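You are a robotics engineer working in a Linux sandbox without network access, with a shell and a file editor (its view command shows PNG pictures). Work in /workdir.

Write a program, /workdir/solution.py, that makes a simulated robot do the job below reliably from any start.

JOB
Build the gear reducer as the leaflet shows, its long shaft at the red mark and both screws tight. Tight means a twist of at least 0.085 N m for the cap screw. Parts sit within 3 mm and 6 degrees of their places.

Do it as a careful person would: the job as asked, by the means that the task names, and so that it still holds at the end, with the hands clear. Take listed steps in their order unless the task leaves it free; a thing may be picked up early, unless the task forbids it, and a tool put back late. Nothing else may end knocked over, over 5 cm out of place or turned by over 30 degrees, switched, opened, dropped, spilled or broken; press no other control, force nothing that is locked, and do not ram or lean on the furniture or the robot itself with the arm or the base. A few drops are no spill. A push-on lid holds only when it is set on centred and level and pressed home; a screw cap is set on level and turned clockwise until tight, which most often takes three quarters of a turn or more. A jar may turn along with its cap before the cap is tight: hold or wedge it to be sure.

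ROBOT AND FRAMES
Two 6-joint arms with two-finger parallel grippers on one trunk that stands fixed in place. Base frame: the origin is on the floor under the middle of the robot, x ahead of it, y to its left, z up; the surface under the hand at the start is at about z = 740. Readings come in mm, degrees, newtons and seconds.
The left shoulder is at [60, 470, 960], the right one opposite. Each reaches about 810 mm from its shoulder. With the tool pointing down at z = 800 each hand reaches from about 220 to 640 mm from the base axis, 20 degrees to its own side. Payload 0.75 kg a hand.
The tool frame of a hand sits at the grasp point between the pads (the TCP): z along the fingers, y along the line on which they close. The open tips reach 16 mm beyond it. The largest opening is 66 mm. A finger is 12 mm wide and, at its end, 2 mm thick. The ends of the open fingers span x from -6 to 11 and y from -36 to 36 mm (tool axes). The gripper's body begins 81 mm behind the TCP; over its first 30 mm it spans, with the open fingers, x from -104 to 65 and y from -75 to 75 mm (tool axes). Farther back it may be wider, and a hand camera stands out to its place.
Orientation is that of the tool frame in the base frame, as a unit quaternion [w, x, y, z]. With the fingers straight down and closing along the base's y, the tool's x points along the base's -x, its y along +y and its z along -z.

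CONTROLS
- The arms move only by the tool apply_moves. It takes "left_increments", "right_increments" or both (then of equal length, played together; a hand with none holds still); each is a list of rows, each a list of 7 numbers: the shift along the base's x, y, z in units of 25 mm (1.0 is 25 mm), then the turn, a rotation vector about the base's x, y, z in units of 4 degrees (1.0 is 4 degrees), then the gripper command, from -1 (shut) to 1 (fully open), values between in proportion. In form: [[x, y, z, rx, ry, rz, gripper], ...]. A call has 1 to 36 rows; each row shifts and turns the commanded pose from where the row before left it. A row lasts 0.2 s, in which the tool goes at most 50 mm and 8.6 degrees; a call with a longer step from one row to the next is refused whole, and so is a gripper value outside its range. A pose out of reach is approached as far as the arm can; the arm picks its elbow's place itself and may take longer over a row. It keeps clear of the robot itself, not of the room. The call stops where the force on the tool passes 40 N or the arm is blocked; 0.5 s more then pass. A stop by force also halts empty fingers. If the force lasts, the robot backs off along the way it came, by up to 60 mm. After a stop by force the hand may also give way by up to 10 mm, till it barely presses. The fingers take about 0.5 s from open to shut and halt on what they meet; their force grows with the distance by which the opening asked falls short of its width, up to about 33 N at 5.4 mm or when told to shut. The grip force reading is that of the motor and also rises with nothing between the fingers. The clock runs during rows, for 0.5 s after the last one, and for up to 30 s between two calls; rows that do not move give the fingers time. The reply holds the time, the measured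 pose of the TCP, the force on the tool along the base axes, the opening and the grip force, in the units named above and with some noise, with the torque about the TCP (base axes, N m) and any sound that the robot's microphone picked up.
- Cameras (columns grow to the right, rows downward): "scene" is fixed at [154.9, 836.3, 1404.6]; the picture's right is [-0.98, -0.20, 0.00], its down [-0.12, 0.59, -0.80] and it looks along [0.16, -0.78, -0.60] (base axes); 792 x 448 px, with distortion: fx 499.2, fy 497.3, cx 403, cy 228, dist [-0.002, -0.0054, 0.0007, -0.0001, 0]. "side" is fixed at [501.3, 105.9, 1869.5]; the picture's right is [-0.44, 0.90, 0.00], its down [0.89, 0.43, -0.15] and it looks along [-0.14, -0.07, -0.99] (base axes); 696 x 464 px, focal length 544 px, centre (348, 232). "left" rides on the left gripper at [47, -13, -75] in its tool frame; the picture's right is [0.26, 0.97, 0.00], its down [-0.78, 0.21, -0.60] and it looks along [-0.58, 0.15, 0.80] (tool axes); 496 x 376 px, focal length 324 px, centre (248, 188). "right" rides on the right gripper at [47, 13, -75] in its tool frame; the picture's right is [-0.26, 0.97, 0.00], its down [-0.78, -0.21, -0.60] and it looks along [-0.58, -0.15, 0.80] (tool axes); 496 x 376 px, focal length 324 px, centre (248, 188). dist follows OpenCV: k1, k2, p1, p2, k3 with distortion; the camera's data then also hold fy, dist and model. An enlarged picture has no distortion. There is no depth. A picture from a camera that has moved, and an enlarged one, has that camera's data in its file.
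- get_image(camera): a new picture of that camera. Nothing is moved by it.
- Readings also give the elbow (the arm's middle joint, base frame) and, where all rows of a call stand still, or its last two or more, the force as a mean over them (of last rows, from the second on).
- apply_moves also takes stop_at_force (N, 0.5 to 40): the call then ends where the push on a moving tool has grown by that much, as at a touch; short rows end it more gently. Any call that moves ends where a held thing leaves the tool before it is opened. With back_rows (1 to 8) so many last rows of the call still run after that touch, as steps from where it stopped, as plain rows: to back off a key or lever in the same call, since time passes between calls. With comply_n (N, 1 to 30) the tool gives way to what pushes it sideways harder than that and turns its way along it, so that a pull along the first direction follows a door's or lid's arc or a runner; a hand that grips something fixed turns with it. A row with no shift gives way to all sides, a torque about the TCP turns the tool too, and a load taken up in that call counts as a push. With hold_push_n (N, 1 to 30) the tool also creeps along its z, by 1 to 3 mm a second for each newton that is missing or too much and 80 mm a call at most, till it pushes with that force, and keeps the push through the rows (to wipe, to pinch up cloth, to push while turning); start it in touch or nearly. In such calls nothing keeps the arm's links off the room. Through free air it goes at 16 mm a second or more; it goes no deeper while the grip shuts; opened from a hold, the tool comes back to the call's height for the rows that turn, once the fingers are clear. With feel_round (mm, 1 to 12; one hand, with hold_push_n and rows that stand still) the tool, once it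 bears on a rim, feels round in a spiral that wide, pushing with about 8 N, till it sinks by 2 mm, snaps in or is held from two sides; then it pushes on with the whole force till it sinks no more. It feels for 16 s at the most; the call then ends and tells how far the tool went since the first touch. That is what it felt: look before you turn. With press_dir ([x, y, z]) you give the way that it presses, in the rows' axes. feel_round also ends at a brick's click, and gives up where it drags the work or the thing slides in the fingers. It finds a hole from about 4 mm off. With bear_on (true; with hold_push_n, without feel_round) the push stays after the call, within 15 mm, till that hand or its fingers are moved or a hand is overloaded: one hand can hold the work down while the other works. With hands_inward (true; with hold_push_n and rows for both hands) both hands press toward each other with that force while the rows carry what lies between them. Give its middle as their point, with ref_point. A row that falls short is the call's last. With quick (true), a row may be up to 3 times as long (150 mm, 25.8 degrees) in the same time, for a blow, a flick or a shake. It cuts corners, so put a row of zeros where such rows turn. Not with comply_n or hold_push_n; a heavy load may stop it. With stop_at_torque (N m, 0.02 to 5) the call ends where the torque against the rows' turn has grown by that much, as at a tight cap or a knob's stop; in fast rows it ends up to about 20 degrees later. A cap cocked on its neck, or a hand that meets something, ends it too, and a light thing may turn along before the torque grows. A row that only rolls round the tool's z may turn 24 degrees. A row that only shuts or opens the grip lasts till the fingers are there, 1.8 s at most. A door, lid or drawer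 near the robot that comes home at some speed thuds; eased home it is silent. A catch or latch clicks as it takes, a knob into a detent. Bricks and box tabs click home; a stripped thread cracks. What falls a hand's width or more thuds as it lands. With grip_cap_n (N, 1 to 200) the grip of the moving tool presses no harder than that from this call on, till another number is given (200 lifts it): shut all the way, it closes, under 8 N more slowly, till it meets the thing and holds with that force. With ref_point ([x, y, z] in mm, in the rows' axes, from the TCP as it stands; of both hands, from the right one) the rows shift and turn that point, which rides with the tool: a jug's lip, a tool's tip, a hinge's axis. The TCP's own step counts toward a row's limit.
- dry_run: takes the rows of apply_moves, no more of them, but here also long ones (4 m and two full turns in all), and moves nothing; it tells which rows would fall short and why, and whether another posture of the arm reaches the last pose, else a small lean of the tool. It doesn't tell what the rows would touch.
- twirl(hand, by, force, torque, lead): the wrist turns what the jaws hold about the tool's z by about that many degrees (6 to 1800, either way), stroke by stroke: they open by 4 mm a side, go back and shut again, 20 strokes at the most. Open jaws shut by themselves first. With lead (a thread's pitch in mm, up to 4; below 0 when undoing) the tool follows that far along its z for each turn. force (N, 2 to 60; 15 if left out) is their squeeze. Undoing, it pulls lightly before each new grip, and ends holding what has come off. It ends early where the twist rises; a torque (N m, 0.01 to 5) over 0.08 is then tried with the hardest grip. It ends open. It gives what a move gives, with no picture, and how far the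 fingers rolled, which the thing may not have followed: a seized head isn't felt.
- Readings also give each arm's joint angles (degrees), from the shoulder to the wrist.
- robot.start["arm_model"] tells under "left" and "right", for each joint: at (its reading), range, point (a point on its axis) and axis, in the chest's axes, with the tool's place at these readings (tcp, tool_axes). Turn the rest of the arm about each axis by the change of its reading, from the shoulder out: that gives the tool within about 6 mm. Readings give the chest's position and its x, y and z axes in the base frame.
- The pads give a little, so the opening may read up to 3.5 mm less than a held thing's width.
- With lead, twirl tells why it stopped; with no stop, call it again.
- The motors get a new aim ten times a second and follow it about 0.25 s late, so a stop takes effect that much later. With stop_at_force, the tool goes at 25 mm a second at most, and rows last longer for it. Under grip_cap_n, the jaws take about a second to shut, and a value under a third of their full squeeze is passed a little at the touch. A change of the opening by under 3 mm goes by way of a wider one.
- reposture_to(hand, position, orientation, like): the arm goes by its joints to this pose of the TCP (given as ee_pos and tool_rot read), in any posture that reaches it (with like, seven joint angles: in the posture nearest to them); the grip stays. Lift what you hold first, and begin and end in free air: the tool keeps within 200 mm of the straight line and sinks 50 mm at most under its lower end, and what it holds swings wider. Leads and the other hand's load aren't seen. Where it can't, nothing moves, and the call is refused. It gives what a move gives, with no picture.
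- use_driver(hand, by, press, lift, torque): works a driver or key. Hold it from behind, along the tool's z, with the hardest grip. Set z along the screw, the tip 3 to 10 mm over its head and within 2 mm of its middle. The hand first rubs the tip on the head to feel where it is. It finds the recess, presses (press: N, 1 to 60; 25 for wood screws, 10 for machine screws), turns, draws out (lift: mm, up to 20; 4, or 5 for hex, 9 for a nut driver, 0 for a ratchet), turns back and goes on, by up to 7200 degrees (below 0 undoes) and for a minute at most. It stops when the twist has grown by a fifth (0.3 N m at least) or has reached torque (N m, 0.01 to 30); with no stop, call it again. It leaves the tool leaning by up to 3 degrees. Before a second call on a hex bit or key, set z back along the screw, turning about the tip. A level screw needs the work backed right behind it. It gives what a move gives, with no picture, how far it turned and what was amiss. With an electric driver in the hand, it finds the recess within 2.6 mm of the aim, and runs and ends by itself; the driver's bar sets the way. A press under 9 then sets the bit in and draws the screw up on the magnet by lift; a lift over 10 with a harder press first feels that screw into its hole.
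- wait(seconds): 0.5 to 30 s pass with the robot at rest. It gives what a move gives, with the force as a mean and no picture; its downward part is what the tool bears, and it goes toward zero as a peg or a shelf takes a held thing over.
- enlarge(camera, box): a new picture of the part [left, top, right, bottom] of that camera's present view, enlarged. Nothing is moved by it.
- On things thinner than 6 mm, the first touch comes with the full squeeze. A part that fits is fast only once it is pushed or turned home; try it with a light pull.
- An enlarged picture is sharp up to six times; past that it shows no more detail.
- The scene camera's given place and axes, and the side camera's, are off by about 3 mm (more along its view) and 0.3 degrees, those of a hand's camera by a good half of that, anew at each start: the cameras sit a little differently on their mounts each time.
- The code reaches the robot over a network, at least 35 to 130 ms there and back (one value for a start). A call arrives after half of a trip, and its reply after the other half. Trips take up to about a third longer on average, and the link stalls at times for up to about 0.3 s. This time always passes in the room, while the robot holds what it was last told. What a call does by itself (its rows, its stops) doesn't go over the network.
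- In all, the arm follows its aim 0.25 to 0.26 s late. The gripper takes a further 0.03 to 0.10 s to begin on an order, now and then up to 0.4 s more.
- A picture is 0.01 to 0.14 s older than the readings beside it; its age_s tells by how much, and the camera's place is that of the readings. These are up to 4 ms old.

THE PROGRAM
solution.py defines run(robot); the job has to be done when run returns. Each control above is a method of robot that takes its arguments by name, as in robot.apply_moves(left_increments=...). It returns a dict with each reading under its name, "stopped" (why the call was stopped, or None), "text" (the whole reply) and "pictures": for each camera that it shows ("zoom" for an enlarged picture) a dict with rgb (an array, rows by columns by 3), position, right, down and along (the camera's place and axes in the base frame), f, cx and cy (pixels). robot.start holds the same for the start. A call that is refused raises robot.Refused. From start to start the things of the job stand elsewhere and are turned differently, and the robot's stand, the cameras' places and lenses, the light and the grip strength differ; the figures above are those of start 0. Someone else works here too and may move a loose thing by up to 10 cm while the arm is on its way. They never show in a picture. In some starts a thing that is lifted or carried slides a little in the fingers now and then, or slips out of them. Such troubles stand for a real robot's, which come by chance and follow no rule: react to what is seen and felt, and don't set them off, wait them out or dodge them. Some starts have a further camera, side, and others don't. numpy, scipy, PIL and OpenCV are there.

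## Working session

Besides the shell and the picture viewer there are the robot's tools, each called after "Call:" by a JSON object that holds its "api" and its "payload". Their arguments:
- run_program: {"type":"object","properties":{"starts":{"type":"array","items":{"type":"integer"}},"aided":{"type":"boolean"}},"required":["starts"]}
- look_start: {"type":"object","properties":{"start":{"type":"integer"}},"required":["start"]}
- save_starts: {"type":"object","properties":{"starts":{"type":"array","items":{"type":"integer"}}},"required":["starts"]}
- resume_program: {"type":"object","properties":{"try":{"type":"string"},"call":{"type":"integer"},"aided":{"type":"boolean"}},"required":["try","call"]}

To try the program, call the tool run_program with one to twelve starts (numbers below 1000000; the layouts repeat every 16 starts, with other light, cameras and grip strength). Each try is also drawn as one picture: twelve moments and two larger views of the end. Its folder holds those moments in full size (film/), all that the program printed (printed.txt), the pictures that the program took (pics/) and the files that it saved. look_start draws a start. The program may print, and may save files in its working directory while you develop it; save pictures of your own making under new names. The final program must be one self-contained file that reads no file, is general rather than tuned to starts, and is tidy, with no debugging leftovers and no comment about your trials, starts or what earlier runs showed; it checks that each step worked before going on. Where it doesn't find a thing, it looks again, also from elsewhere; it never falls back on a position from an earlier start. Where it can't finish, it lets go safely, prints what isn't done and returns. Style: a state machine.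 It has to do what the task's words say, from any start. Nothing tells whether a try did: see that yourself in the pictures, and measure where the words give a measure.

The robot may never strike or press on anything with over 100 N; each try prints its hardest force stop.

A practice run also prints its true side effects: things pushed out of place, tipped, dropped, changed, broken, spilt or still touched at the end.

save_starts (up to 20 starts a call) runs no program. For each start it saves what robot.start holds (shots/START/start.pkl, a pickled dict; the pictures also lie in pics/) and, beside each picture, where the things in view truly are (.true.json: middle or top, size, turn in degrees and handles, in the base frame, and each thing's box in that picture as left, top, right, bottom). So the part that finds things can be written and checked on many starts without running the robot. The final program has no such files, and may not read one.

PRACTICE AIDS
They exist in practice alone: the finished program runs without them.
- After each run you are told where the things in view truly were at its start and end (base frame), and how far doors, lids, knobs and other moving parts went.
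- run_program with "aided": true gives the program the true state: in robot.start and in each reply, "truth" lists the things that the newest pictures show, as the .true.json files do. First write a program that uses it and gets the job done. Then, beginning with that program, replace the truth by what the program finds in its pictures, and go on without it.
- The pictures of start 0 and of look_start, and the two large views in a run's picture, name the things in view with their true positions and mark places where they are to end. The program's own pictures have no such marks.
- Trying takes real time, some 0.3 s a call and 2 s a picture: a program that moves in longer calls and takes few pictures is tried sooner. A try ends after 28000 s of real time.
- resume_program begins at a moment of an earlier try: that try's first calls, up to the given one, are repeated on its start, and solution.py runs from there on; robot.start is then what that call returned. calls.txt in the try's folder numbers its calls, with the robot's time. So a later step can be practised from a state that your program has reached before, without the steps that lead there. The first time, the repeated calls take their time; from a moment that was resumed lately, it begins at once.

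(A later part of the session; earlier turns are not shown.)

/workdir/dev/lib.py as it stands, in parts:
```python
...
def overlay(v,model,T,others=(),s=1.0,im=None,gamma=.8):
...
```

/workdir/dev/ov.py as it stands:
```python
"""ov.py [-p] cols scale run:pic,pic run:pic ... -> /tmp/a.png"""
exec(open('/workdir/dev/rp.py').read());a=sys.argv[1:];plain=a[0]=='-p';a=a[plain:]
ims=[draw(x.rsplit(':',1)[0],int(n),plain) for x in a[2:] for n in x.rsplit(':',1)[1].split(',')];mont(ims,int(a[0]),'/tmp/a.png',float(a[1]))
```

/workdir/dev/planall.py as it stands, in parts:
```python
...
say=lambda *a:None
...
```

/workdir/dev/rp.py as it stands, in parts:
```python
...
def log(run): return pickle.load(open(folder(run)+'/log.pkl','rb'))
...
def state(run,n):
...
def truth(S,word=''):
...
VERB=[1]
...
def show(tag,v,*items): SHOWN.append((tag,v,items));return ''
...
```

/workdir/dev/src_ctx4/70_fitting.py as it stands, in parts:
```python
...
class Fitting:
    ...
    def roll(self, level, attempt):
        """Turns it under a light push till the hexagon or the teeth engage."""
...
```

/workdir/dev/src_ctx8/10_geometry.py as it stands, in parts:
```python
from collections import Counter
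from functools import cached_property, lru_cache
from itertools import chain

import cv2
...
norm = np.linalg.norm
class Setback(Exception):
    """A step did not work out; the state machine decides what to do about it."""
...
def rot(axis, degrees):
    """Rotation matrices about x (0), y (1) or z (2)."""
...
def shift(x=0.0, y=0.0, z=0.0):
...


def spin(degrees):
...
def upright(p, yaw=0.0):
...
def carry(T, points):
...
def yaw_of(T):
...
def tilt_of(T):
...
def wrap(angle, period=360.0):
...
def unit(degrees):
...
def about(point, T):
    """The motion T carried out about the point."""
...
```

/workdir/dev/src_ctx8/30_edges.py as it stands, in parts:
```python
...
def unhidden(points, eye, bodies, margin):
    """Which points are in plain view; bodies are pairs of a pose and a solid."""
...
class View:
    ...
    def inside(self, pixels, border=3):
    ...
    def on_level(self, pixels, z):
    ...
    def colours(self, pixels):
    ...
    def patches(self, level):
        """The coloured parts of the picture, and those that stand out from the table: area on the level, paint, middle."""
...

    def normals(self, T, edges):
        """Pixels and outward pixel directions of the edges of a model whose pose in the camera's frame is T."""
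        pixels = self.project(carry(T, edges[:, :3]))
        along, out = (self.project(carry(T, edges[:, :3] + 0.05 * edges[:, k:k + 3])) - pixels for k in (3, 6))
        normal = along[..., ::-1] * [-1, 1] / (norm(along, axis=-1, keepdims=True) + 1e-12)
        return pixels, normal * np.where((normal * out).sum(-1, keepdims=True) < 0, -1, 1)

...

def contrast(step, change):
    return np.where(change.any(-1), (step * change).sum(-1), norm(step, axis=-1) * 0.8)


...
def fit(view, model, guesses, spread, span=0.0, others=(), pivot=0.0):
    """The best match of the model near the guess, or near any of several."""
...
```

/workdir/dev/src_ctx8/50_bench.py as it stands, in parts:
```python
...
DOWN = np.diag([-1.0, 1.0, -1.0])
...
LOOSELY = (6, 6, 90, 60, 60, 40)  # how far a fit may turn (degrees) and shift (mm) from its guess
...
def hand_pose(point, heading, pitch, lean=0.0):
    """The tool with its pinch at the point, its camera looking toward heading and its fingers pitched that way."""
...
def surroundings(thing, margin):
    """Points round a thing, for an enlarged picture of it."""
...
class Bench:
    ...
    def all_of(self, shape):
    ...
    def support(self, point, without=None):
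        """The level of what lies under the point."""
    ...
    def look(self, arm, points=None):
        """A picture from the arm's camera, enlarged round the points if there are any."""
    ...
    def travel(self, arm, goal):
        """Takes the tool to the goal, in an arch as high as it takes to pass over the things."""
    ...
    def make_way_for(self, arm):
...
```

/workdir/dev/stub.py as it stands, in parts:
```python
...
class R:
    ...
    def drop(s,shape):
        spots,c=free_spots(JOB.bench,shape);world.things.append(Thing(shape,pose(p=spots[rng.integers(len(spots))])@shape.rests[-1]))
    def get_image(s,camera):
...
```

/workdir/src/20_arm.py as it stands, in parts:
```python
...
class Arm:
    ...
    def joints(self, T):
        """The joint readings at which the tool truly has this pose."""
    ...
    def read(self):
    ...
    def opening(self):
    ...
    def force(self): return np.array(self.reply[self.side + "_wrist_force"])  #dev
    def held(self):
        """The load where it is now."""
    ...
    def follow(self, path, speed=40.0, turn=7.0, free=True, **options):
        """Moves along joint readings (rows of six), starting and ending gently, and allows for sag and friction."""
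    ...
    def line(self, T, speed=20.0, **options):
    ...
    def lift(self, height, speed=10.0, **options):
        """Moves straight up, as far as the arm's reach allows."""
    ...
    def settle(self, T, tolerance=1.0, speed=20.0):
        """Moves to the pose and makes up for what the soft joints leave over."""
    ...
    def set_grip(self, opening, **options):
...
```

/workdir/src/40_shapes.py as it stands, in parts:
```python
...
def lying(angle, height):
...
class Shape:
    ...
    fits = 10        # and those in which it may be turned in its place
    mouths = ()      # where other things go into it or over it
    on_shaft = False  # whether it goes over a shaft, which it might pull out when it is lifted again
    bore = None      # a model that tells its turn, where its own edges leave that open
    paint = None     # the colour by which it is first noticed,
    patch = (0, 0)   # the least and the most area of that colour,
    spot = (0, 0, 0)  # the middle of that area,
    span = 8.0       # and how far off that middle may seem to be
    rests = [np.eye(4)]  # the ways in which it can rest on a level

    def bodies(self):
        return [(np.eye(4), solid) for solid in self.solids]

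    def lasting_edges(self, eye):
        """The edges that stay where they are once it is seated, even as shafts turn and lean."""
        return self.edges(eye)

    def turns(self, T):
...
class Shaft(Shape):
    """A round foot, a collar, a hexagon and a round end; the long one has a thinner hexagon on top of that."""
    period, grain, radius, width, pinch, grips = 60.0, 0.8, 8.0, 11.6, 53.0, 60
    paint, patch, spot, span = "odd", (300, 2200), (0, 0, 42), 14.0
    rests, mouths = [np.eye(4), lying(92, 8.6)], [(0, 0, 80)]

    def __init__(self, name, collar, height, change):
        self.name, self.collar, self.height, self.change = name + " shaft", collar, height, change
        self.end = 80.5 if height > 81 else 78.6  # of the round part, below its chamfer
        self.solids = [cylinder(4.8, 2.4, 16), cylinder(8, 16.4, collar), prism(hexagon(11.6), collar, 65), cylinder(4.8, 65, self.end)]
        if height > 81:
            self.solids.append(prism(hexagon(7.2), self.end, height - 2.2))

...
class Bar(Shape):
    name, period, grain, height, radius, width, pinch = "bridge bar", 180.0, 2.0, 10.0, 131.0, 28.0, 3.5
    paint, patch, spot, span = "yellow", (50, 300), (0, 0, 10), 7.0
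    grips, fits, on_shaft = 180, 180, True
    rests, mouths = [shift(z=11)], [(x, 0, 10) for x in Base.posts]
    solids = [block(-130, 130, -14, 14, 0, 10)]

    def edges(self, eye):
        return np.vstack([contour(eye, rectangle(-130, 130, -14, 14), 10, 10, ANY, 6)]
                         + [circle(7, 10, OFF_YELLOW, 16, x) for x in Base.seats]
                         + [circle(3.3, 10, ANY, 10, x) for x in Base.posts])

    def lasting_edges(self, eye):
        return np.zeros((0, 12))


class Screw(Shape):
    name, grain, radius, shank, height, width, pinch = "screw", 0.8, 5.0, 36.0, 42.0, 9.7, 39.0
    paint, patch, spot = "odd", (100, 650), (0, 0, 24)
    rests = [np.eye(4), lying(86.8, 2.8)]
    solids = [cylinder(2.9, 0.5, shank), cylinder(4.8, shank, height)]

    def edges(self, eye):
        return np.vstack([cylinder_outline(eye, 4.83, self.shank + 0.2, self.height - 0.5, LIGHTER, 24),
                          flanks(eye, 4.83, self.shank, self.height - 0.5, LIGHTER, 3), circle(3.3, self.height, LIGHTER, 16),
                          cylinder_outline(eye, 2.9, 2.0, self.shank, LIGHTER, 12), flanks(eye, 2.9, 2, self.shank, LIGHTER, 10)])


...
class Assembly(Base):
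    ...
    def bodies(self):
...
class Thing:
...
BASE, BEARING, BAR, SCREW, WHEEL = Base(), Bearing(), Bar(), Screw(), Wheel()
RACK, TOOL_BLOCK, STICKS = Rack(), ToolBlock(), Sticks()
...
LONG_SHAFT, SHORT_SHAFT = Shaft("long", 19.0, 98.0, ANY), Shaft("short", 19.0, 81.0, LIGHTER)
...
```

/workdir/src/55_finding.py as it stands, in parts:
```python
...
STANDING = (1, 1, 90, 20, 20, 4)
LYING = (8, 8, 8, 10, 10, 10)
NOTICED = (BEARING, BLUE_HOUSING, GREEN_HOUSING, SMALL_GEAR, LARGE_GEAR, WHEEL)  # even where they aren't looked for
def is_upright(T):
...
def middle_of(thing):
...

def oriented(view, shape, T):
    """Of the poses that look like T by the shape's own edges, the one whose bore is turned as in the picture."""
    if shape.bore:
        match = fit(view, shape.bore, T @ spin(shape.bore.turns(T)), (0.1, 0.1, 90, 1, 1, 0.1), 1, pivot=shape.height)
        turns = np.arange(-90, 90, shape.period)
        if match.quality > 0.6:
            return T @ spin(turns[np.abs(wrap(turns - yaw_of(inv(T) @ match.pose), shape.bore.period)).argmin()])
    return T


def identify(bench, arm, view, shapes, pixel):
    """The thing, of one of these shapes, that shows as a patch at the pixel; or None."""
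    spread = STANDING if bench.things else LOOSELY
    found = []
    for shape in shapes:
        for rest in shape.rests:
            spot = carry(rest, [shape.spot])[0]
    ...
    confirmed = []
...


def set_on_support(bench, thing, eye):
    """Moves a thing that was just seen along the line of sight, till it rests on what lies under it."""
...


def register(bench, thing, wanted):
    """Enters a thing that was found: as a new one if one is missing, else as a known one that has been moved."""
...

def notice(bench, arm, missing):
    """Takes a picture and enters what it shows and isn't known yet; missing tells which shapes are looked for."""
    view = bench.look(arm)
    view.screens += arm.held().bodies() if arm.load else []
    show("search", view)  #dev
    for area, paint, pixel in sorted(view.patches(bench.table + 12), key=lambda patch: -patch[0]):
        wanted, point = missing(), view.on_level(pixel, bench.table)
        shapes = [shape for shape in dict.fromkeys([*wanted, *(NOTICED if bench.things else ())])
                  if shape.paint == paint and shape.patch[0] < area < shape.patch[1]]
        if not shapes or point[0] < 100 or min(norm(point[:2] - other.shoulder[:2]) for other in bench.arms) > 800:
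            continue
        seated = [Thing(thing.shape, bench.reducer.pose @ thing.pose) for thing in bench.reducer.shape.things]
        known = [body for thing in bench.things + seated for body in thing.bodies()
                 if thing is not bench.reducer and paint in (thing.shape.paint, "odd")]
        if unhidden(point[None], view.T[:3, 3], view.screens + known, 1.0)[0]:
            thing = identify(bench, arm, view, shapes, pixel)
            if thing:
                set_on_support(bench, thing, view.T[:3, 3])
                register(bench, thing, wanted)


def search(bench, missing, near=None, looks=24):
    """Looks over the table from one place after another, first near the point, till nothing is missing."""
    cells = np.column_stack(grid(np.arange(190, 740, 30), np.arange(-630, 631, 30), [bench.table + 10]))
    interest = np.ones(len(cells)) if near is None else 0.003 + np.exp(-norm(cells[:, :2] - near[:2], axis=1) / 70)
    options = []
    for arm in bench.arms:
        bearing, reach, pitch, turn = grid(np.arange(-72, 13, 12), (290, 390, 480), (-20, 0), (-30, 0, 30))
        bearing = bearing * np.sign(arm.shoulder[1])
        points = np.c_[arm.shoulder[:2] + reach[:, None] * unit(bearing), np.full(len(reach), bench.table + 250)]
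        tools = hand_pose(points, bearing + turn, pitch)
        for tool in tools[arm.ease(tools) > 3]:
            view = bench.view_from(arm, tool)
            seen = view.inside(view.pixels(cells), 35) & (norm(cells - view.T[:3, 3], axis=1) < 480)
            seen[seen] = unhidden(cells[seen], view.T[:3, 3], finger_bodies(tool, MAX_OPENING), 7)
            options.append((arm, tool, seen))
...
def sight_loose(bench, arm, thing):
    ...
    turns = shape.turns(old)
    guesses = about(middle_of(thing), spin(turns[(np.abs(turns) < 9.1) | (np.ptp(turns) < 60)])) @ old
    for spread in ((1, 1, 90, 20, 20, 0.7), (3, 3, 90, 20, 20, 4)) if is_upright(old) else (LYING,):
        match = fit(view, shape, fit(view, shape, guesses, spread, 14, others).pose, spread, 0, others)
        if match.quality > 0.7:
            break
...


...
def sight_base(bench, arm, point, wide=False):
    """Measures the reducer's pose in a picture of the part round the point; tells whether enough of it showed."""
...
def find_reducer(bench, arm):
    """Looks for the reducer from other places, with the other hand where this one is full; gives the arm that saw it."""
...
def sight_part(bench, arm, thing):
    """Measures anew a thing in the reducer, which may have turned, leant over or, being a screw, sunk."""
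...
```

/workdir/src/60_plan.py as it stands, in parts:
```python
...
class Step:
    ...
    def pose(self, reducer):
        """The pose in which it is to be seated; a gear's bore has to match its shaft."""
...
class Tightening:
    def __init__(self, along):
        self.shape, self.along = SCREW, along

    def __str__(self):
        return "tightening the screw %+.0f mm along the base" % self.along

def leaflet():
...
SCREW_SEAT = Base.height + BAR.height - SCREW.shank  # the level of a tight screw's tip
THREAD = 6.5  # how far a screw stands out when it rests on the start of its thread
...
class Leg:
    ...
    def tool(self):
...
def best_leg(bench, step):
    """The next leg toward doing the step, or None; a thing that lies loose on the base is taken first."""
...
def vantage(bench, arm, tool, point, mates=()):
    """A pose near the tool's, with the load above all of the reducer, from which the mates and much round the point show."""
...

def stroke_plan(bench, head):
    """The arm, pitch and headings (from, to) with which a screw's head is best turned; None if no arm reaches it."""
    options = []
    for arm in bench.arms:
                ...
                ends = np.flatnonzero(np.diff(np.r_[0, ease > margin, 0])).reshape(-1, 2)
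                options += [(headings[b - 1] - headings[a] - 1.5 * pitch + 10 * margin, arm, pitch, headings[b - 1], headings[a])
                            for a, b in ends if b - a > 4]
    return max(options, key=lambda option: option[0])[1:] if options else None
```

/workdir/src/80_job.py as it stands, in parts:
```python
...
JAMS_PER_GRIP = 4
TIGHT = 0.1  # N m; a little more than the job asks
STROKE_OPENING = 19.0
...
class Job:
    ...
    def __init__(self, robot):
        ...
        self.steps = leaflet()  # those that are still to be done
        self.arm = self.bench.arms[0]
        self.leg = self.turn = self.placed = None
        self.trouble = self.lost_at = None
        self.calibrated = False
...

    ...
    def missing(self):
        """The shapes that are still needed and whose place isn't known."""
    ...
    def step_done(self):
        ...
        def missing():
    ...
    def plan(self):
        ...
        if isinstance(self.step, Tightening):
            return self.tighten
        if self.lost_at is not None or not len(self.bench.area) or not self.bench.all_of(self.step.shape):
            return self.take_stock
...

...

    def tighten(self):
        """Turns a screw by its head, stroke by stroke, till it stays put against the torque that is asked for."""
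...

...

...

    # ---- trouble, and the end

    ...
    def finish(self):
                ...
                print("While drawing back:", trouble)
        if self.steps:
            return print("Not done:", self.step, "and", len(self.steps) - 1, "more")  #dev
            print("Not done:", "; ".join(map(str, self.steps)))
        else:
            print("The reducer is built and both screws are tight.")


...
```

```bash
cd /workdir; python3 - <<'P'
s=open('/workdir/src/80_job.py').read()
a=s.index('    def tighten(self):');b=s.index('    # ---- trouble, and the end')
s=s[:a]+'''    def screw(self):
        return next(thing for thing in self.reducer.shape.things
                    if thing.shape is SCREW and abs(thing.pose[0, 3] - self.step.along) < 30)

    def on_head(self, height, heading):
        """The tool on the screw's head, or that far above."""
        head = carry(self.reducer.pose @ self.screw().pose, [[0, 0, SCREW.pinch]])[0]
        return hand_pose(head + np.multiply.outer(height, [0, 0, 1]), heading, self.strokes.pitch)

    def reach_screw(self):
        bench, screw = self.bench, self.screw()
        screw.pose[:2, 3] = self.step.along, 0
        head = carry(self.reducer.pose @ screw.pose, [[0, 0, SCREW.pinch]])[0]
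        self.strokes = stroke_plan(bench, head)
        if not self.strokes:
            raise Setback("no hand reaches the screw")
        self.arm, first = self.strokes.arm, self.strokes.first
        say("===== strokes", self.arm.side, self.strokes.pitch, first, self.strokes.last)  #dev
        bench.make_way_for(self.arm)
        self.arm.grip = STROKE_OPENING
        bench.travel(self.arm, vantage(bench, self.arm, self.on_head(0, first), head))
        if not sight_base(bench, self.arm, head, wide=True):
            find_reducer(bench, self.arm)
        bench.make_way_for(self.arm)
        self.arm.grip = STROKE_OPENING
        bench.travel(self.arm, self.on_head(15, first))
        sight_part(bench, self.arm, screw)
        self.arm.line(self.on_head(3, first), 7)
        return self.stroke

    def stroke(self):
        """Turns the screw by its head as far as the wrist goes, or till the twist has grown to that of a tight screw."""
        arm, screw, step, strokes = self.arm, self.screw(), self.step, self.strokes
        sight_part(self.bench, arm, screw)
        arm.settle(self.on_head(0.5, strokes.first), 1.2)
        arm.set_grip(0)
        if arm.opening() < SCREW.width - 3:
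            raise Setback("the screw's head wasn't caught")
        headings, standing_out = np.linspace(strokes.first, strokes.last, 14), max(screw.pose[2, 3] - SCREW_SEAT, 0)
        tools = self.on_head(-np.minimum((strokes.first - headings) / 360, standing_out), headings)
        stopped = arm.follow(arm.joints(tools[1:]), 45, 15, free=False, quick=True, stop_at_torque=TIGHT)
        reached = headings.mean() + wrap(yaw_of(arm.tool() @ pose(DOWN)) - headings.mean())
        step.turned += strokes.first - reached
        step.stops += bool(stopped and "torque" in stopped and (standing_out < 3.5 or step.turned > 360 * THREAD))
        say("  stroke", step.turned, strokes.first - reached, arm.opening(), arm.force(), arm.reply[arm.side + "_moment"], stopped)  #dev
        arm.set_grip(STROKE_OPENING)
        if step.stops >= 2 or step.turned > 360 * (THREAD + 4):
            return self.leave_screw
        arm.follow(arm.joints(self.on_head(1.5, np.linspace(reached, strokes.first, 14)[1:])), 45, 15, quick=True)
        return self.stroke

    def leave_screw(self):
        self.arm.lift(25, 8)
        self.screw().pose[:2, 3] = self.step.along, 0
        if not self.step.stops:
            self.undone.append(self.step)
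        return self.step_done()

'''+s[b:]
s=s.replace("            return self.tighten\n","            return self.reach_screw\n")
s=s.replace("TIGHT = 0.1  #","TIGHT = 0.095  #")
s=s.replace("        self.arm = self.bench.arms[0]\n        self.leg = self.turn = self.placed = None\n","        self.undone = []        # those that were passed over\n        self.arm = self.bench.arms[0]\n        self.leg = self.turn = self.placed = self.strokes = None\n")
s=s.replace('''        if self.steps:
            return print("Not done:", self.step, "and", len(self.steps) - 1, "more")  #dev
            print("Not done:", "; ".join(map(str, self.steps)))
''','''        if self.undone or self.steps:
            return print("Not done:", (self.undone + self.steps)[0], "and", len(self.undone + self.steps) - 1, "more")  #dev
            print("Not done:", "; ".join(map(str, self.undone + self.steps)))
''')
open('/workdir/src/80_job.py','w').write(s)
s=open('/workdir/src/60_plan.py').read()
s=s.replace('''        self.shape, self.along = SCREW, along
''','''        self.shape, self.along = SCREW, along
        self.turned = 0.0  # degrees so far
        self.stops = 0     # strokes that have ended at the twist of a tight screw
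''')
s=s.replace('''def stroke_plan(bench, head):
    """The arm, pitch and headings (from, to) with which a screw's head is best turned; None if no arm reaches it."""
''','''Strokes = namedtuple("Strokes", "arm pitch first last")  # each goes from the first heading to the last


def stroke_plan(bench, head):
    """The strokes with which a screw's head is best turned; None if no arm reaches it."""
''')
s=s.replace('''10 * margin, arm, pitch, headings[b - 1], headings[a])
                            for a, b in ends if b - a > 4]
    return max(options, key=lambda option: option[0])[1:] if options else None''','''10 * margin,
                             Strokes(arm, pitch, headings[b - 1], headings[a])) for a, b in ends if b - a > 4]
    return max(options, key=lambda option: option[0])[1] if options else None''')
open('/workdir/src/60_plan.py','w').write(s)
s=open('/workdir/src/10_geometry.py').read()
s=s.replace("import Counter\n","import Counter, namedtuple\n")
open('/workdir/src/10_geometry.py','w').write(s)
P
sed -i 's/stopped=.stub. if rng.random()<P_FAIL\/5 else None/stopped="stub" if rng.random()<P_FAIL\/5 else "torque" if "stop_at_torque" in k and rng.random()<.3 else None/' dev/stub.py
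export OMP_NUM_THREADS=1; (python3 dev/stub.py 0 | tail -3) & (FAIL=0.1 python3 dev/stub.py 1 | tail -3); wait; cat dev/planall.py
```

```text
Not done: tightening the screw -118 mm along the base and 0 more
sim 1067.6000000000874 calls 661 cpu 35.55889105796814
The reducer is built and both screws are tight.
sim 1685.4000000001543 calls 1113 cpu 49.139628648757935
exec(open('/workdir/dev/sv.py').read())
say=lambda *a:None
names={'ball bearing':BEARING,'long shaft':LONG_SHAFT,'short shaft':SHORT_SHAFT,'stepped shaft':STEPPED_SHAFT,'small gear':SMALL_GEAR,'large gear':LARGE_GEAR,'bridge bar':BAR,'hand wheel':WHEEL}
BLOCKS={}
for o in pickle.load(open('/workdir/dev/det.pkl','rb')):
    if o[2]=='tool block' and o[5]>.55: BLOCKS[o[0]%16]=o[7]
def layout(n):
    b=Bench(FakeRobot(n));seen=[]
    for m in (n,n+16):
      for f in glob.glob(f'/workdir/shots/{m}/pics/*.true.json'):
        T=json.load(open(f));T=T['things'] if isinstance(T,dict) else T
        for t in T:
            if any(t['name']==k and norm(np.subtract(t['centre'],c))<12 for k,c in seen): continue
            seen.append((t['name'],t['centre']));P=upright([*t['centre'][:2],t['foot_top_z'][0]],t['yaw'])
            if t['name']=='reducer base': b.reducer.pose=P;b.things.append(b.reducer);continue
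            s=names.get(t['name']) or (BLUE_HOUSING if t['size'][2]>21 else GREEN_HOUSING);b.things.append(Thing(s,P))
            if s is BAR: b.things.append(Thing(STICKS,P@shift(z=-12)))
            if s is LONG_SHAFT: b.things.append(Thing(RACK,P@shift(z=-6)))
    if n in BLOCKS:
        P=upright([*BLOCKS[n][:2,3],740],yaw_of(BLOCKS[n]));b.things+=[Thing(TOOL_BLOCK,P)]+[Thing(s,P@T) for s,T in COMES_WITH[TOOL_BLOCK]]
    b.area=np.array([t.pose[:2,3] for t in b.things]);return b
if __name__=='__main__':
  for n in map(int,sys.argv[1:]):
    b=layout(n);t0=time.time();out=f'L{n} ({len(b.things)}) '
    for st in leaflet():
        if isinstance(st,Tightening):
            r=stroke_plan(b,carry(b.reducer.pose,[[st.along,0,105]])[0]);out+='| T '+(f'{r[0].side[0]} p{r[1]:.0f} {r[2]-r[3]:.0f}deg ' if r else 'NONE ');continue
        if not b.all_of(st.shape): out+='| ? ';continue
        out+='| '+st.shape.name.split()[-1][:3]+' '
        for k in range(3):
            leg=best_leg(b,st)
            if leg is None: out+='NONE ';b.things.remove(b.all_of(st.shape)[0]);break
            out+=f'{leg.arm.side[0]}{leg.pitch:.0f}:{leg.cost:.0f}'+('>' if leg.spot is not None else ' ')
            if leg.spot is None: b.things.remove(leg.thing);break
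            leg.thing.pose=leg.spot
        b.reducer.shape.things.append(Thing(st.shape,st.place))
    print(out,f'{time.time()-t0:.0f}s',flush=True)
```

```bash
cd /workdir; cat > /tmp/rod.py <<'P'
exec(open('/workdir/dev/rp.py').read())
np.set_printoptions(suppress=True, precision=1, linewidth=250)
def rods(self, level, width, length, known):
    """Where something straight and narrow seems to lie on the level, the clearest first: pixel and direction."""
    step, line = width / 6, np.arange(-330, 331, width / 6)
    middle, half = self.on_level(self.centre * [1, 0.8], level), int(0.15 * length / step)
    along, across = np.meshgrid(line, line)
    found = []
    for direction in np.arange(0, 180, 10):
        points = middle + np.stack([along, across], -1) @ rot(2, direction)[:, :2].T
        pixels = self.pixels(points)
        strips = cv2.blur(np.log(self.colours(pixels) + 20), (2 * half + 1, 1))
        edges = cv2.dilate(norm(np.roll(strips, 1, 0) - np.roll(strips, -1, 0), axis=-1) * self.inside(pixels), np.ones((3, 1)))
        pairs = np.minimum(np.roll(edges, 3, 0), np.roll(edges, -3, 0))
        score = np.minimum(np.roll(pairs, half, 1), np.roll(pairs, -half, 1)) - 0.6 * np.maximum(np.roll(pairs, 6 * half, 1), np.roll(pairs, -6 * half, 1))
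        peaks = (score == cv2.dilate(score, np.ones((9, 4 * half)))) & (score > 0.1)
        found += [(value, point, direction) for value, point in zip(score[peaks], points[peaks])]
    found.sort(key=lambda entry: -entry[0])
    free = unhidden(np.array([point for _, point, _ in found]), self.T[:3, 3], known, 3.0)
    chosen = []
    for (value, point, direction), ok in zip(found, free):
        if ok and all(norm(point - other[1]) > length / 3 for other in chosen):
            chosen.append((value, point, direction))
    return chosen
if __name__=='__main__':
  ims=[]
  for n in (495,497,499,501,504,506,515,517,536,553):
    b,arm,v,S=state(151,n);p=np.array(truth(S,'short shaft')[0]['centre']);t0=time.time()
    C=rods(v,b.table+8,11,80,v.screens+[x for t in b.things if t.shape is not RACK for x in t.bodies()])
    print(n,round(time.time()-t0,2),[(round(float(c[0]),2),int(norm((c[1]-p)[:2])),int(c[2])) for c in C[:7]])
    im=v.rgb.copy()
    for k,c in enumerate(C[:7]):
        e=v.pixels(c[1]+np.outer([-30,30],np.r_[unit(c[2]),0])).astype(int);cv2.line(im,tuple(e[0]),tuple(e[1]),(255,0,255),1);cv2.putText(im,str(k),tuple(e[0]),0,.5,(0,255,0),2)
    ims.append(im)
  cv2.imwrite('/tmp/a.png',np.vstack([np.hstack(ims[:3]),np.hstack(ims[3:6])])[:,:,::-1])
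P
OMP_NUM_THREADS=1 python3 /tmp/rod.py
```

```text
495 0.51 [(1.12, 20, 50), (1.08, 86, 100), (0.92, 20, 60), (0.88, 55, 90), (0.57, 64, 0), (0.38, 89, 70), (0.29, 265, 50)]
497 0.54 [(1.12, 10, 50), (0.72, 139, 100), (0.71, 73, 100), (0.6, 54, 90), (0.54, 70, 10), (0.49, 20, 40), (0.46, 216, 70)]
499 0.56 [(1.2, 7, 50), (0.79, 56, 100), (0.78, 308, 70), (0.57, 62, 0), (0.52, 254, 90), (0.49, 322, 90), (0.38, 35, 10)]
501 0.52 [(1.02, 106, 100), (0.96, 19, 60), (0.94, 57, 90), (0.88, 21, 60), (0.57, 64, 0), (0.35, 89, 80), (0.29, 251, 60)]
504 0.66 [(0.66, 254, 90), (0.64, 249, 80), (0.41, 74, 160), (0.32, 117, 150), (0.31, 56, 80), (0.29, 282, 170), (0.28, 171, 120)]
506 0.56 [(1.21, 156, 100), (1.18, 88, 100), (1.06, 51, 100), (0.47, 78, 160), (0.46, 118, 80), (0.45, 183, 80), (0.42, 120, 170)]
515 0.6 [(1.18, 21, 50), (0.83, 17, 60), (0.6, 66, 10), (0.54, 56, 110), (0.51, 223, 90), (0.43, 218, 70), (0.38, 89, 60)]
517 0.67 [(0.41, 132, 90), (0.24, 155, 100), (0.22, 185, 100), (0.21, 221, 70), (0.2, 246, 60), (0.16, 204, 60), (0.14, 83, 70)]
536 0.49 [(1.4, 158, 100), (1.35, 89, 100), (1.07, 18, 50), (0.95, 15, 40), (0.75, 65, 110), (0.66, 120, 80), (0.51, 48, 120)]
553 0.48 [(1.07, 19, 50), (0.54, 181, 80), (0.53, 183, 80), (0.53, 189, 80), (0.53, 293, 100), (0.52, 252, 80), (0.5, 207, 80)]
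```

View /tmp/a.png

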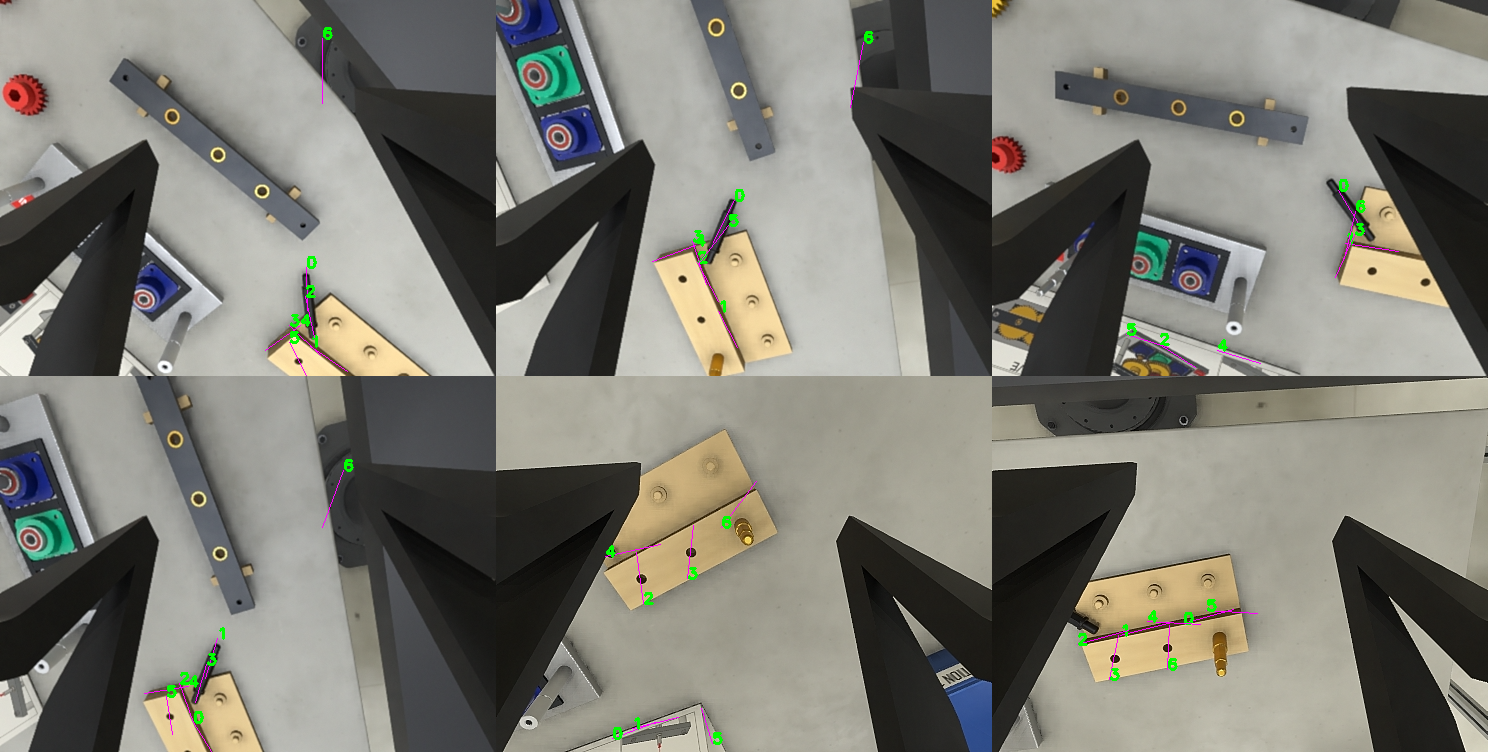

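```bash
cd /workdir; python3 - <<'P'
def sub(f,a,b,n=1):
    s=open('/workdir/src/'+f).read();assert s.count(a)==n,(f,a,s.count(a));open('/workdir/src/'+f,'w').write(s.replace(a,b))
sub('30_edges.py','''    def normals(self, T, edges):''','''    def rods(self, level, width, length):
        """Where something straight and narrow seems to lie on the level, the clearest first: point and direction."""
        line, half = np.arange(-330, 331, width / 6), int(0.9 * length / width)
        middle, plane = self.on_level(self.centre * [1, 0.8], level), np.stack(np.meshgrid(line, line), -1)
        found, given = [], []
        for direction in np.arange(0, 180, 10):
            points = middle + plane @ rot(2, direction)[:, :2].T
            pixels = self.pixels(points)
            strips = cv2.blur(np.log(self.colours(pixels) + 20), (2 * half + 1, 1))
            edges = cv2.dilate(norm(np.subtract(*beside(strips, 1, 0)), axis=-1) * self.inside(pixels), np.ones((3, 1)))
            pairs = np.minimum(*beside(edges, 3, 0))
            score = np.minimum(*beside(pairs, half, 1)) - 0.6 * np.maximum(*beside(pairs, 4 * half, 1))
            peaks = (score == cv2.dilate(score, np.ones((9, 4 * half)))) & (score > 0.07)
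            found += [(value, point, direction) for value, point in zip(score[peaks], points[peaks])]
        for _, point, direction in sorted(found, key=lambda entry: -entry[0]):
            if all(norm(point - other) > length / 3 for other in given):
                given.append(point)
                yield point, direction

    def normals(self, T, edges):''')
sub('30_edges.py','''def contrast(step, change):''','''def beside(picture, steps, axis):
    return np.roll(picture, steps, axis), np.roll(picture, -steps, axis)


def contrast(step, change):''')
sub('40_shapes.py','''    rests = [np.eye(4)]  # the ways in which it can rest on a level
''','''    stands = np.eye(4)  # its usual pose on the table,
    lies = None         # and that of a rod that has fallen over
''')
sub('40_shapes.py','''    rests, mouths = [np.eye(4), lying(92, 8.6)], [(0, 0, 80)]''','''    lies, mouths = lying(92, 8.6), [(0, 0, 80)]''')
sub('40_shapes.py','''    rests, mouths = [shift(z=11)], [(x''','''    stands, mouths = shift(z=11), [(x''')
sub('40_shapes.py','''    rests = [np.eye(4), lying(86.8, 2.8)]''','''    lies = lying(86.8, 2.8)''')
s=open('/workdir/src/55_finding.py').read()
a=s.index('def identify(');b=s.index('def set_on_support')
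s=s[:a]+'''def identify(bench, arm, view, point, options):
    """The thing that shows at the point, or None; an option is a shape, a pose in which it may rest and turns to try."""
    confirmed = []
    for shape, rest, turns in options:
        spot = carry(rest, [shape.spot])[0]
        level = bench.support(point + [0, 0, 12]) if rest is shape.lies else bench.table
        guesses = upright(view.on_level(view.pixels([point])[0], level + spot[2]), turns) @ pose(p=-spot) @ rest
        spread, pivot = (LYING, shape.spot[2]) if rest is shape.lies else (STANDING if bench.things else LOOSELY, 0.0)
        rough = fit(view, shape, guesses, spread, shape.span, pivot=pivot)
        if rough.quality > 0.4 and rough.share > 0.35:
            close = bench.look(arm, surroundings(Thing(shape, rough.pose), 12))
            match = fit(close, shape, either_way(Thing(shape, rough.pose)), spread, 6, pivot=pivot)
            match = fit(close, shape, match.pose, spread, pivot=pivot)
            say("  identify", shape.name, rough.quality, rough.share, match.quality, match.share, match.pose[:3, 3], yaw_of(match.pose), tilt_of(match.pose), show(shape.name, close, (shape, match.pose, ())))  #dev
            if match.quality > 0.6 and match.share > (0.7 if shape is BAR else 0.5):
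                confirmed.append((match.count, Thing(shape, oriented(close, shape, match.pose))))
    return max(confirmed, key=lambda entry: entry[0])[1] if confirmed else None


'''+s[b:]
s=s.replace('''def oriented(view''','''def either_way(thing):
    """Its pose and, if it is lying, that pose rolled a little and with the ends swapped."""
    if is_upright(thing.pose):
        return thing.pose
    return about(middle_of(thing), spin(np.array([0, 0, 180, 180]))) @ thing.pose @ spin(np.array([0, 30, 0, 30]))


def oriented(view''')
a=s.index('def notice(');b=s.index('def search(')
s=s[:a]+'''def notice(bench, arm, missing):
    """Takes a picture and enters what it shows and isn't known yet; missing tells which shapes are looked for."""
    view = bench.look(arm)
    view.screens += arm.held().bodies() if arm.load else []
    show("search", view)  #dev
    seated = [Thing(thing.shape, bench.reducer.pose @ thing.pose) for thing in bench.reducer.shape.things]

    def is_new(point, things):
        reached = point[0] > 100 and min(norm(point[:2] - other.shoulder[:2]) for other in bench.arms) < 800
        known = [body for thing in things for body in thing.bodies()]
        return reached and unhidden(point[None], view.T[:3, 3], view.screens + known, 1.0)[0]

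    def enter(point, options):
        thing = identify(bench, arm, view, point, options)
        if thing:
            set_on_support(bench, thing, view.T[:3, 3])
            register(bench, thing, missing())

    for area, paint, pixel in sorted(view.patches(bench.table + 12), key=lambda patch: -patch[0]):
        point = view.on_level(pixel, bench.table)
        shapes = [shape for shape in dict.fromkeys([*missing(), *(NOTICED if bench.things else ())])
                  if shape.paint == paint and shape.patch[0] < area < shape.patch[1]]
        if shapes and is_new(point, [thing for thing in bench.things + seated
                                     if thing is not bench.reducer and paint in (thing.shape.paint, "odd")]):
            enter(point, [(shape, shape.stands, shape.turns(shape.stands)) for shape in shapes])
    for shape in missing():
        if shape.lies is not None:
            rods = (rod for rod in view.rods(bench.table + 10, shape.thickness, shape.height)
                    if is_new(view.on_level(view.pixels([rod[0]])[0], bench.table + 25), bench.things))
            for point, direction in islice(rods, 6):
                if shape in missing():
                    enter(point, [(shape, shape.lies, direction + np.array([-5, 0, 5, 175, 180, 185]))])


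'''+s[b:]
open('/workdir/src/55_finding.py','w').write(s)
sub('10_geometry.py','import chain\n','import chain, islice\n')
sub('40_shapes.py','''    lies, mouths = lying(92, 8.6), [(0, 0, 80)]''','''    lies, thickness, mouths = lying(92, 8.6), 11.5, [(0, 0, 80)]''')
sub('40_shapes.py','''    lies = lying(86.8, 2.8)''','''    lies, thickness = lying(86.8, 2.8), 6.5''')
sub('40_shapes.py','''"odd", (300, 2200), (0, 0, 42), 14.0''','''"odd", (300, 2200), (0, 0, 42), 18.0''')
sub('55_finding.py','''    guesses = about(middle_of(thing), spin(turns[(np.abs(turns) < 9.1) | (np.ptp(turns) < 60)])) @ old
    for spread in ((1, 1, 90, 20, 20, 0.7), (3, 3, 90, 20, 20, 4)) if is_upright(old) else (LYING,):
        match = fit(view, shape, fit(view, shape, guesses, spread, 14, others).pose, spread, 0, others)
''','''    turned = about(middle_of(thing), spin(turns[(np.abs(turns) < 9.1) | (np.ptp(turns) < 60)]))
    guesses, pivot = turned[:, None] @ either_way(thing), 0.0 if is_upright(old) else shape.pinch
    for spread in ((1, 1, 90, 20, 20, 0.7), (3, 3, 90, 20, 20, 4)) if is_upright(old) else (LYING,):
        match = fit(view, shape, fit(view, shape, guesses, spread, 14, others, pivot).pose, spread, 0, others, pivot)
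''')
P
sed -i 's/shape.rests\[-1\]/(shape.stands if shape.lies is None else shape.lies)/' dev/stub.py
cat > /tmp/m.py <<'P'
exec(open('/workdir/dev/rp.py').read())
np.set_printoptions(suppress=True, precision=1, linewidth=250)
ims=[]
for n in (495,497,499,501,515,536,553):
    b,arm,v,S=state(151,n);t0=time.time();print('---',n)
    notice(b,arm,lambda:[] if b.all_of(SHORT_SHAFT) else [SHORT_SHAFT]);print(round(time.time()-t0,1),'s')
    for t in b.all_of(SHORT_SHAFT):
        print('found',middle_of(t));ims.append(overlay(v,SHORT_SHAFT,t.pose))
        VERB[0]=0;leg=best_leg(b,leaflet()[7]);VERB[0]=1;print(leg and (leg.arm.side,leg.cost,leg.pitch,leg.heading,leg.spot is not None))
P
OMP_NUM_THREADS=1 python3 /tmp/m.py
```

```text
--- 495
  identify short shaft 0.81 0.81 0.78 0.79 [409.8 109.9 753.3] -110.44 107.7 
1.2 s
found [387.4  78.5 741. ]
None
--- 497
  identify short shaft 0.85 0.84 0.91 0.91 [404.4 101.6 767.2] -115.4 108.44 
1.0 s
found [382.1  70.3 754.4]
None
--- 499
  identify short shaft 0.79 0.79 0.84 0.83 [402.7 101.4 769.4] -131.3 107.39 
0.9 s
found [380.4  69.9 757.3]
None
--- 501
  identify short shaft 0.58 0.41 0.51 0.37 [403.5 202.  763. ] -79.31 100.64 
  identify short shaft 0.86 0.86 0.87 0.86 [406.1 104.1 759.9] -117.27 100.33 
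1.3 s
found [383.1  71.6 752.7]
None
--- 515
  identify short shaft 0.76 0.76 0.75 0.76 [408.9 109.9 752.9] -103.29 107.02 
1.5 s
found [386.6  78.3 741. ]
None
--- 536
  identify short shaft 0.59 0.57 0.6 0.47 [422.2 189.6 732.2] 143.18 89.05 
  identify short shaft 0.56 0.56 0.61 0.55 [419.5 207.6 733.7] -77.15 82.56 
1.4 s
found [420.1 167.5 739. ]
None
--- 553
  identify short shaft 0.86 0.7 0.84 0.65 [396.7 109.3 772.4] -143.67 93.61 
0.8 s
found [369.7  79.2 769.8]Traceback (most recent call last):
  File "/tmp/m.py", line 9, in <module>
    VERB[0]=0;leg=best_leg(b,leaflet()[7]);VERB[0]=1;print(leg and (leg.arm.side,leg.cost,leg.pitch,leg.heading,leg.spot is not None))
                  ~~~~~~~~^^^^^^^^^^^^^^^^
  File "/workdir/src/60_plan.py", line 204, in best_leg
    legs += legs_by_a_spot(bench, shape, thing, first, takes[first, thing], second, puts[second])
  File "/workdir/src/60_plan.py", line 179, in legs_by_a_spot
    spots, costs = free_spots(bench, shape, thing)
                   ~~~~~~~~~~^^^^^^^^^^^^^^^^^^^^^
  File "/workdir/src/60_plan.py", line 152, in free_spots
    spots = spots[outside(spots, bench.area) < -min(shape.radius, 45) / 3]
                  ~~~~~~~^^^^^^^^^^^^^^^^^^^
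  File "/workdir/src/60_plan.py", line 141, in outside
    outline = ConvexHull(points[:, :2]).equations
              ~~~~~~~~~~^^^^^^^^^^^^^^^
  File "scipy/spatial/_qhull.pyx", line 2492, in scipy.spatial._qhull.ConvexHull.__init__
  File "scipy/spatial/_qhull.pyx", line 280, in scipy.spatial._qhull._Qhull.__init__
ValueError: No points given
```

```bash
cd /workdir; wc -l src/*.py dev/*.py; cat dev/mk.sh; cat /tmp/m.py
```

```text
   162 src/10_geometry.py
    42 src/15_dev.py
   185 src/20_arm.py
   262 src/30_edges.py
   297 src/40_shapes.py
   169 src/50_bench.py
   305 src/55_finding.py
   267 src/60_plan.py
   167 src/70_fitting.py
   412 src/80_job.py
    69 dev/basefit.py
    37 dev/explore.py
    48 dev/fit.py
    17 dev/kin.py
    46 dev/lib.py
    14 dev/mont.py
     3 dev/ov.py
    37 dev/planall.py
    35 dev/rp.py
    59 dev/shape.py
    55 dev/stub.py
    11 dev/sv.py
    18 dev/t_body.py
    15 dev/t_full.py
    11 dev/t_side.py
    19 dev/t_steps.py
    29 dev/test_calib.py
    59 dev/test_geom.py
    20 dev/test_hand.py
   135 dev/test_rest.py
    82 dev/test_skill.py
   156 dev/test_x1.py
  3243 total
#!/bin/bash
# usage: dev/mk.sh test_file [max src number]   -> solution.py = src + test
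cd /workdir; python3 - "$@" <<'P'
import sys,glob
parts=[open(f).read() for f in sorted(glob.glob('src/*.py'))]
if len(sys.argv)>1: parts+=[open(f).read() for f in sys.argv[1:]]
open('solution.py','w').write(''.join(parts))
P
python3 -m py_compile solution.py
exec(open('/workdir/dev/rp.py').read())
np.set_printoptions(suppress=True, precision=1, linewidth=250)
ims=[]
for n in (495,497,499,501,515,536,553):
    b,arm,v,S=state(151,n);t0=time.time();print('---',n)
    notice(b,arm,lambda:[] if b.all_of(SHORT_SHAFT) else [SHORT_SHAFT]);print(round(time.time()-t0,1),'s')
    for t in b.all_of(SHORT_SHAFT):
        print('found',middle_of(t));ims.append(overlay(v,SHORT_SHAFT,t.pose))
        VERB[0]=0;leg=best_leg(b,leaflet()[7]);VERB[0]=1;print(leg and (leg.arm.side,leg.cost,leg.pitch,leg.heading,leg.spot is not None))
```

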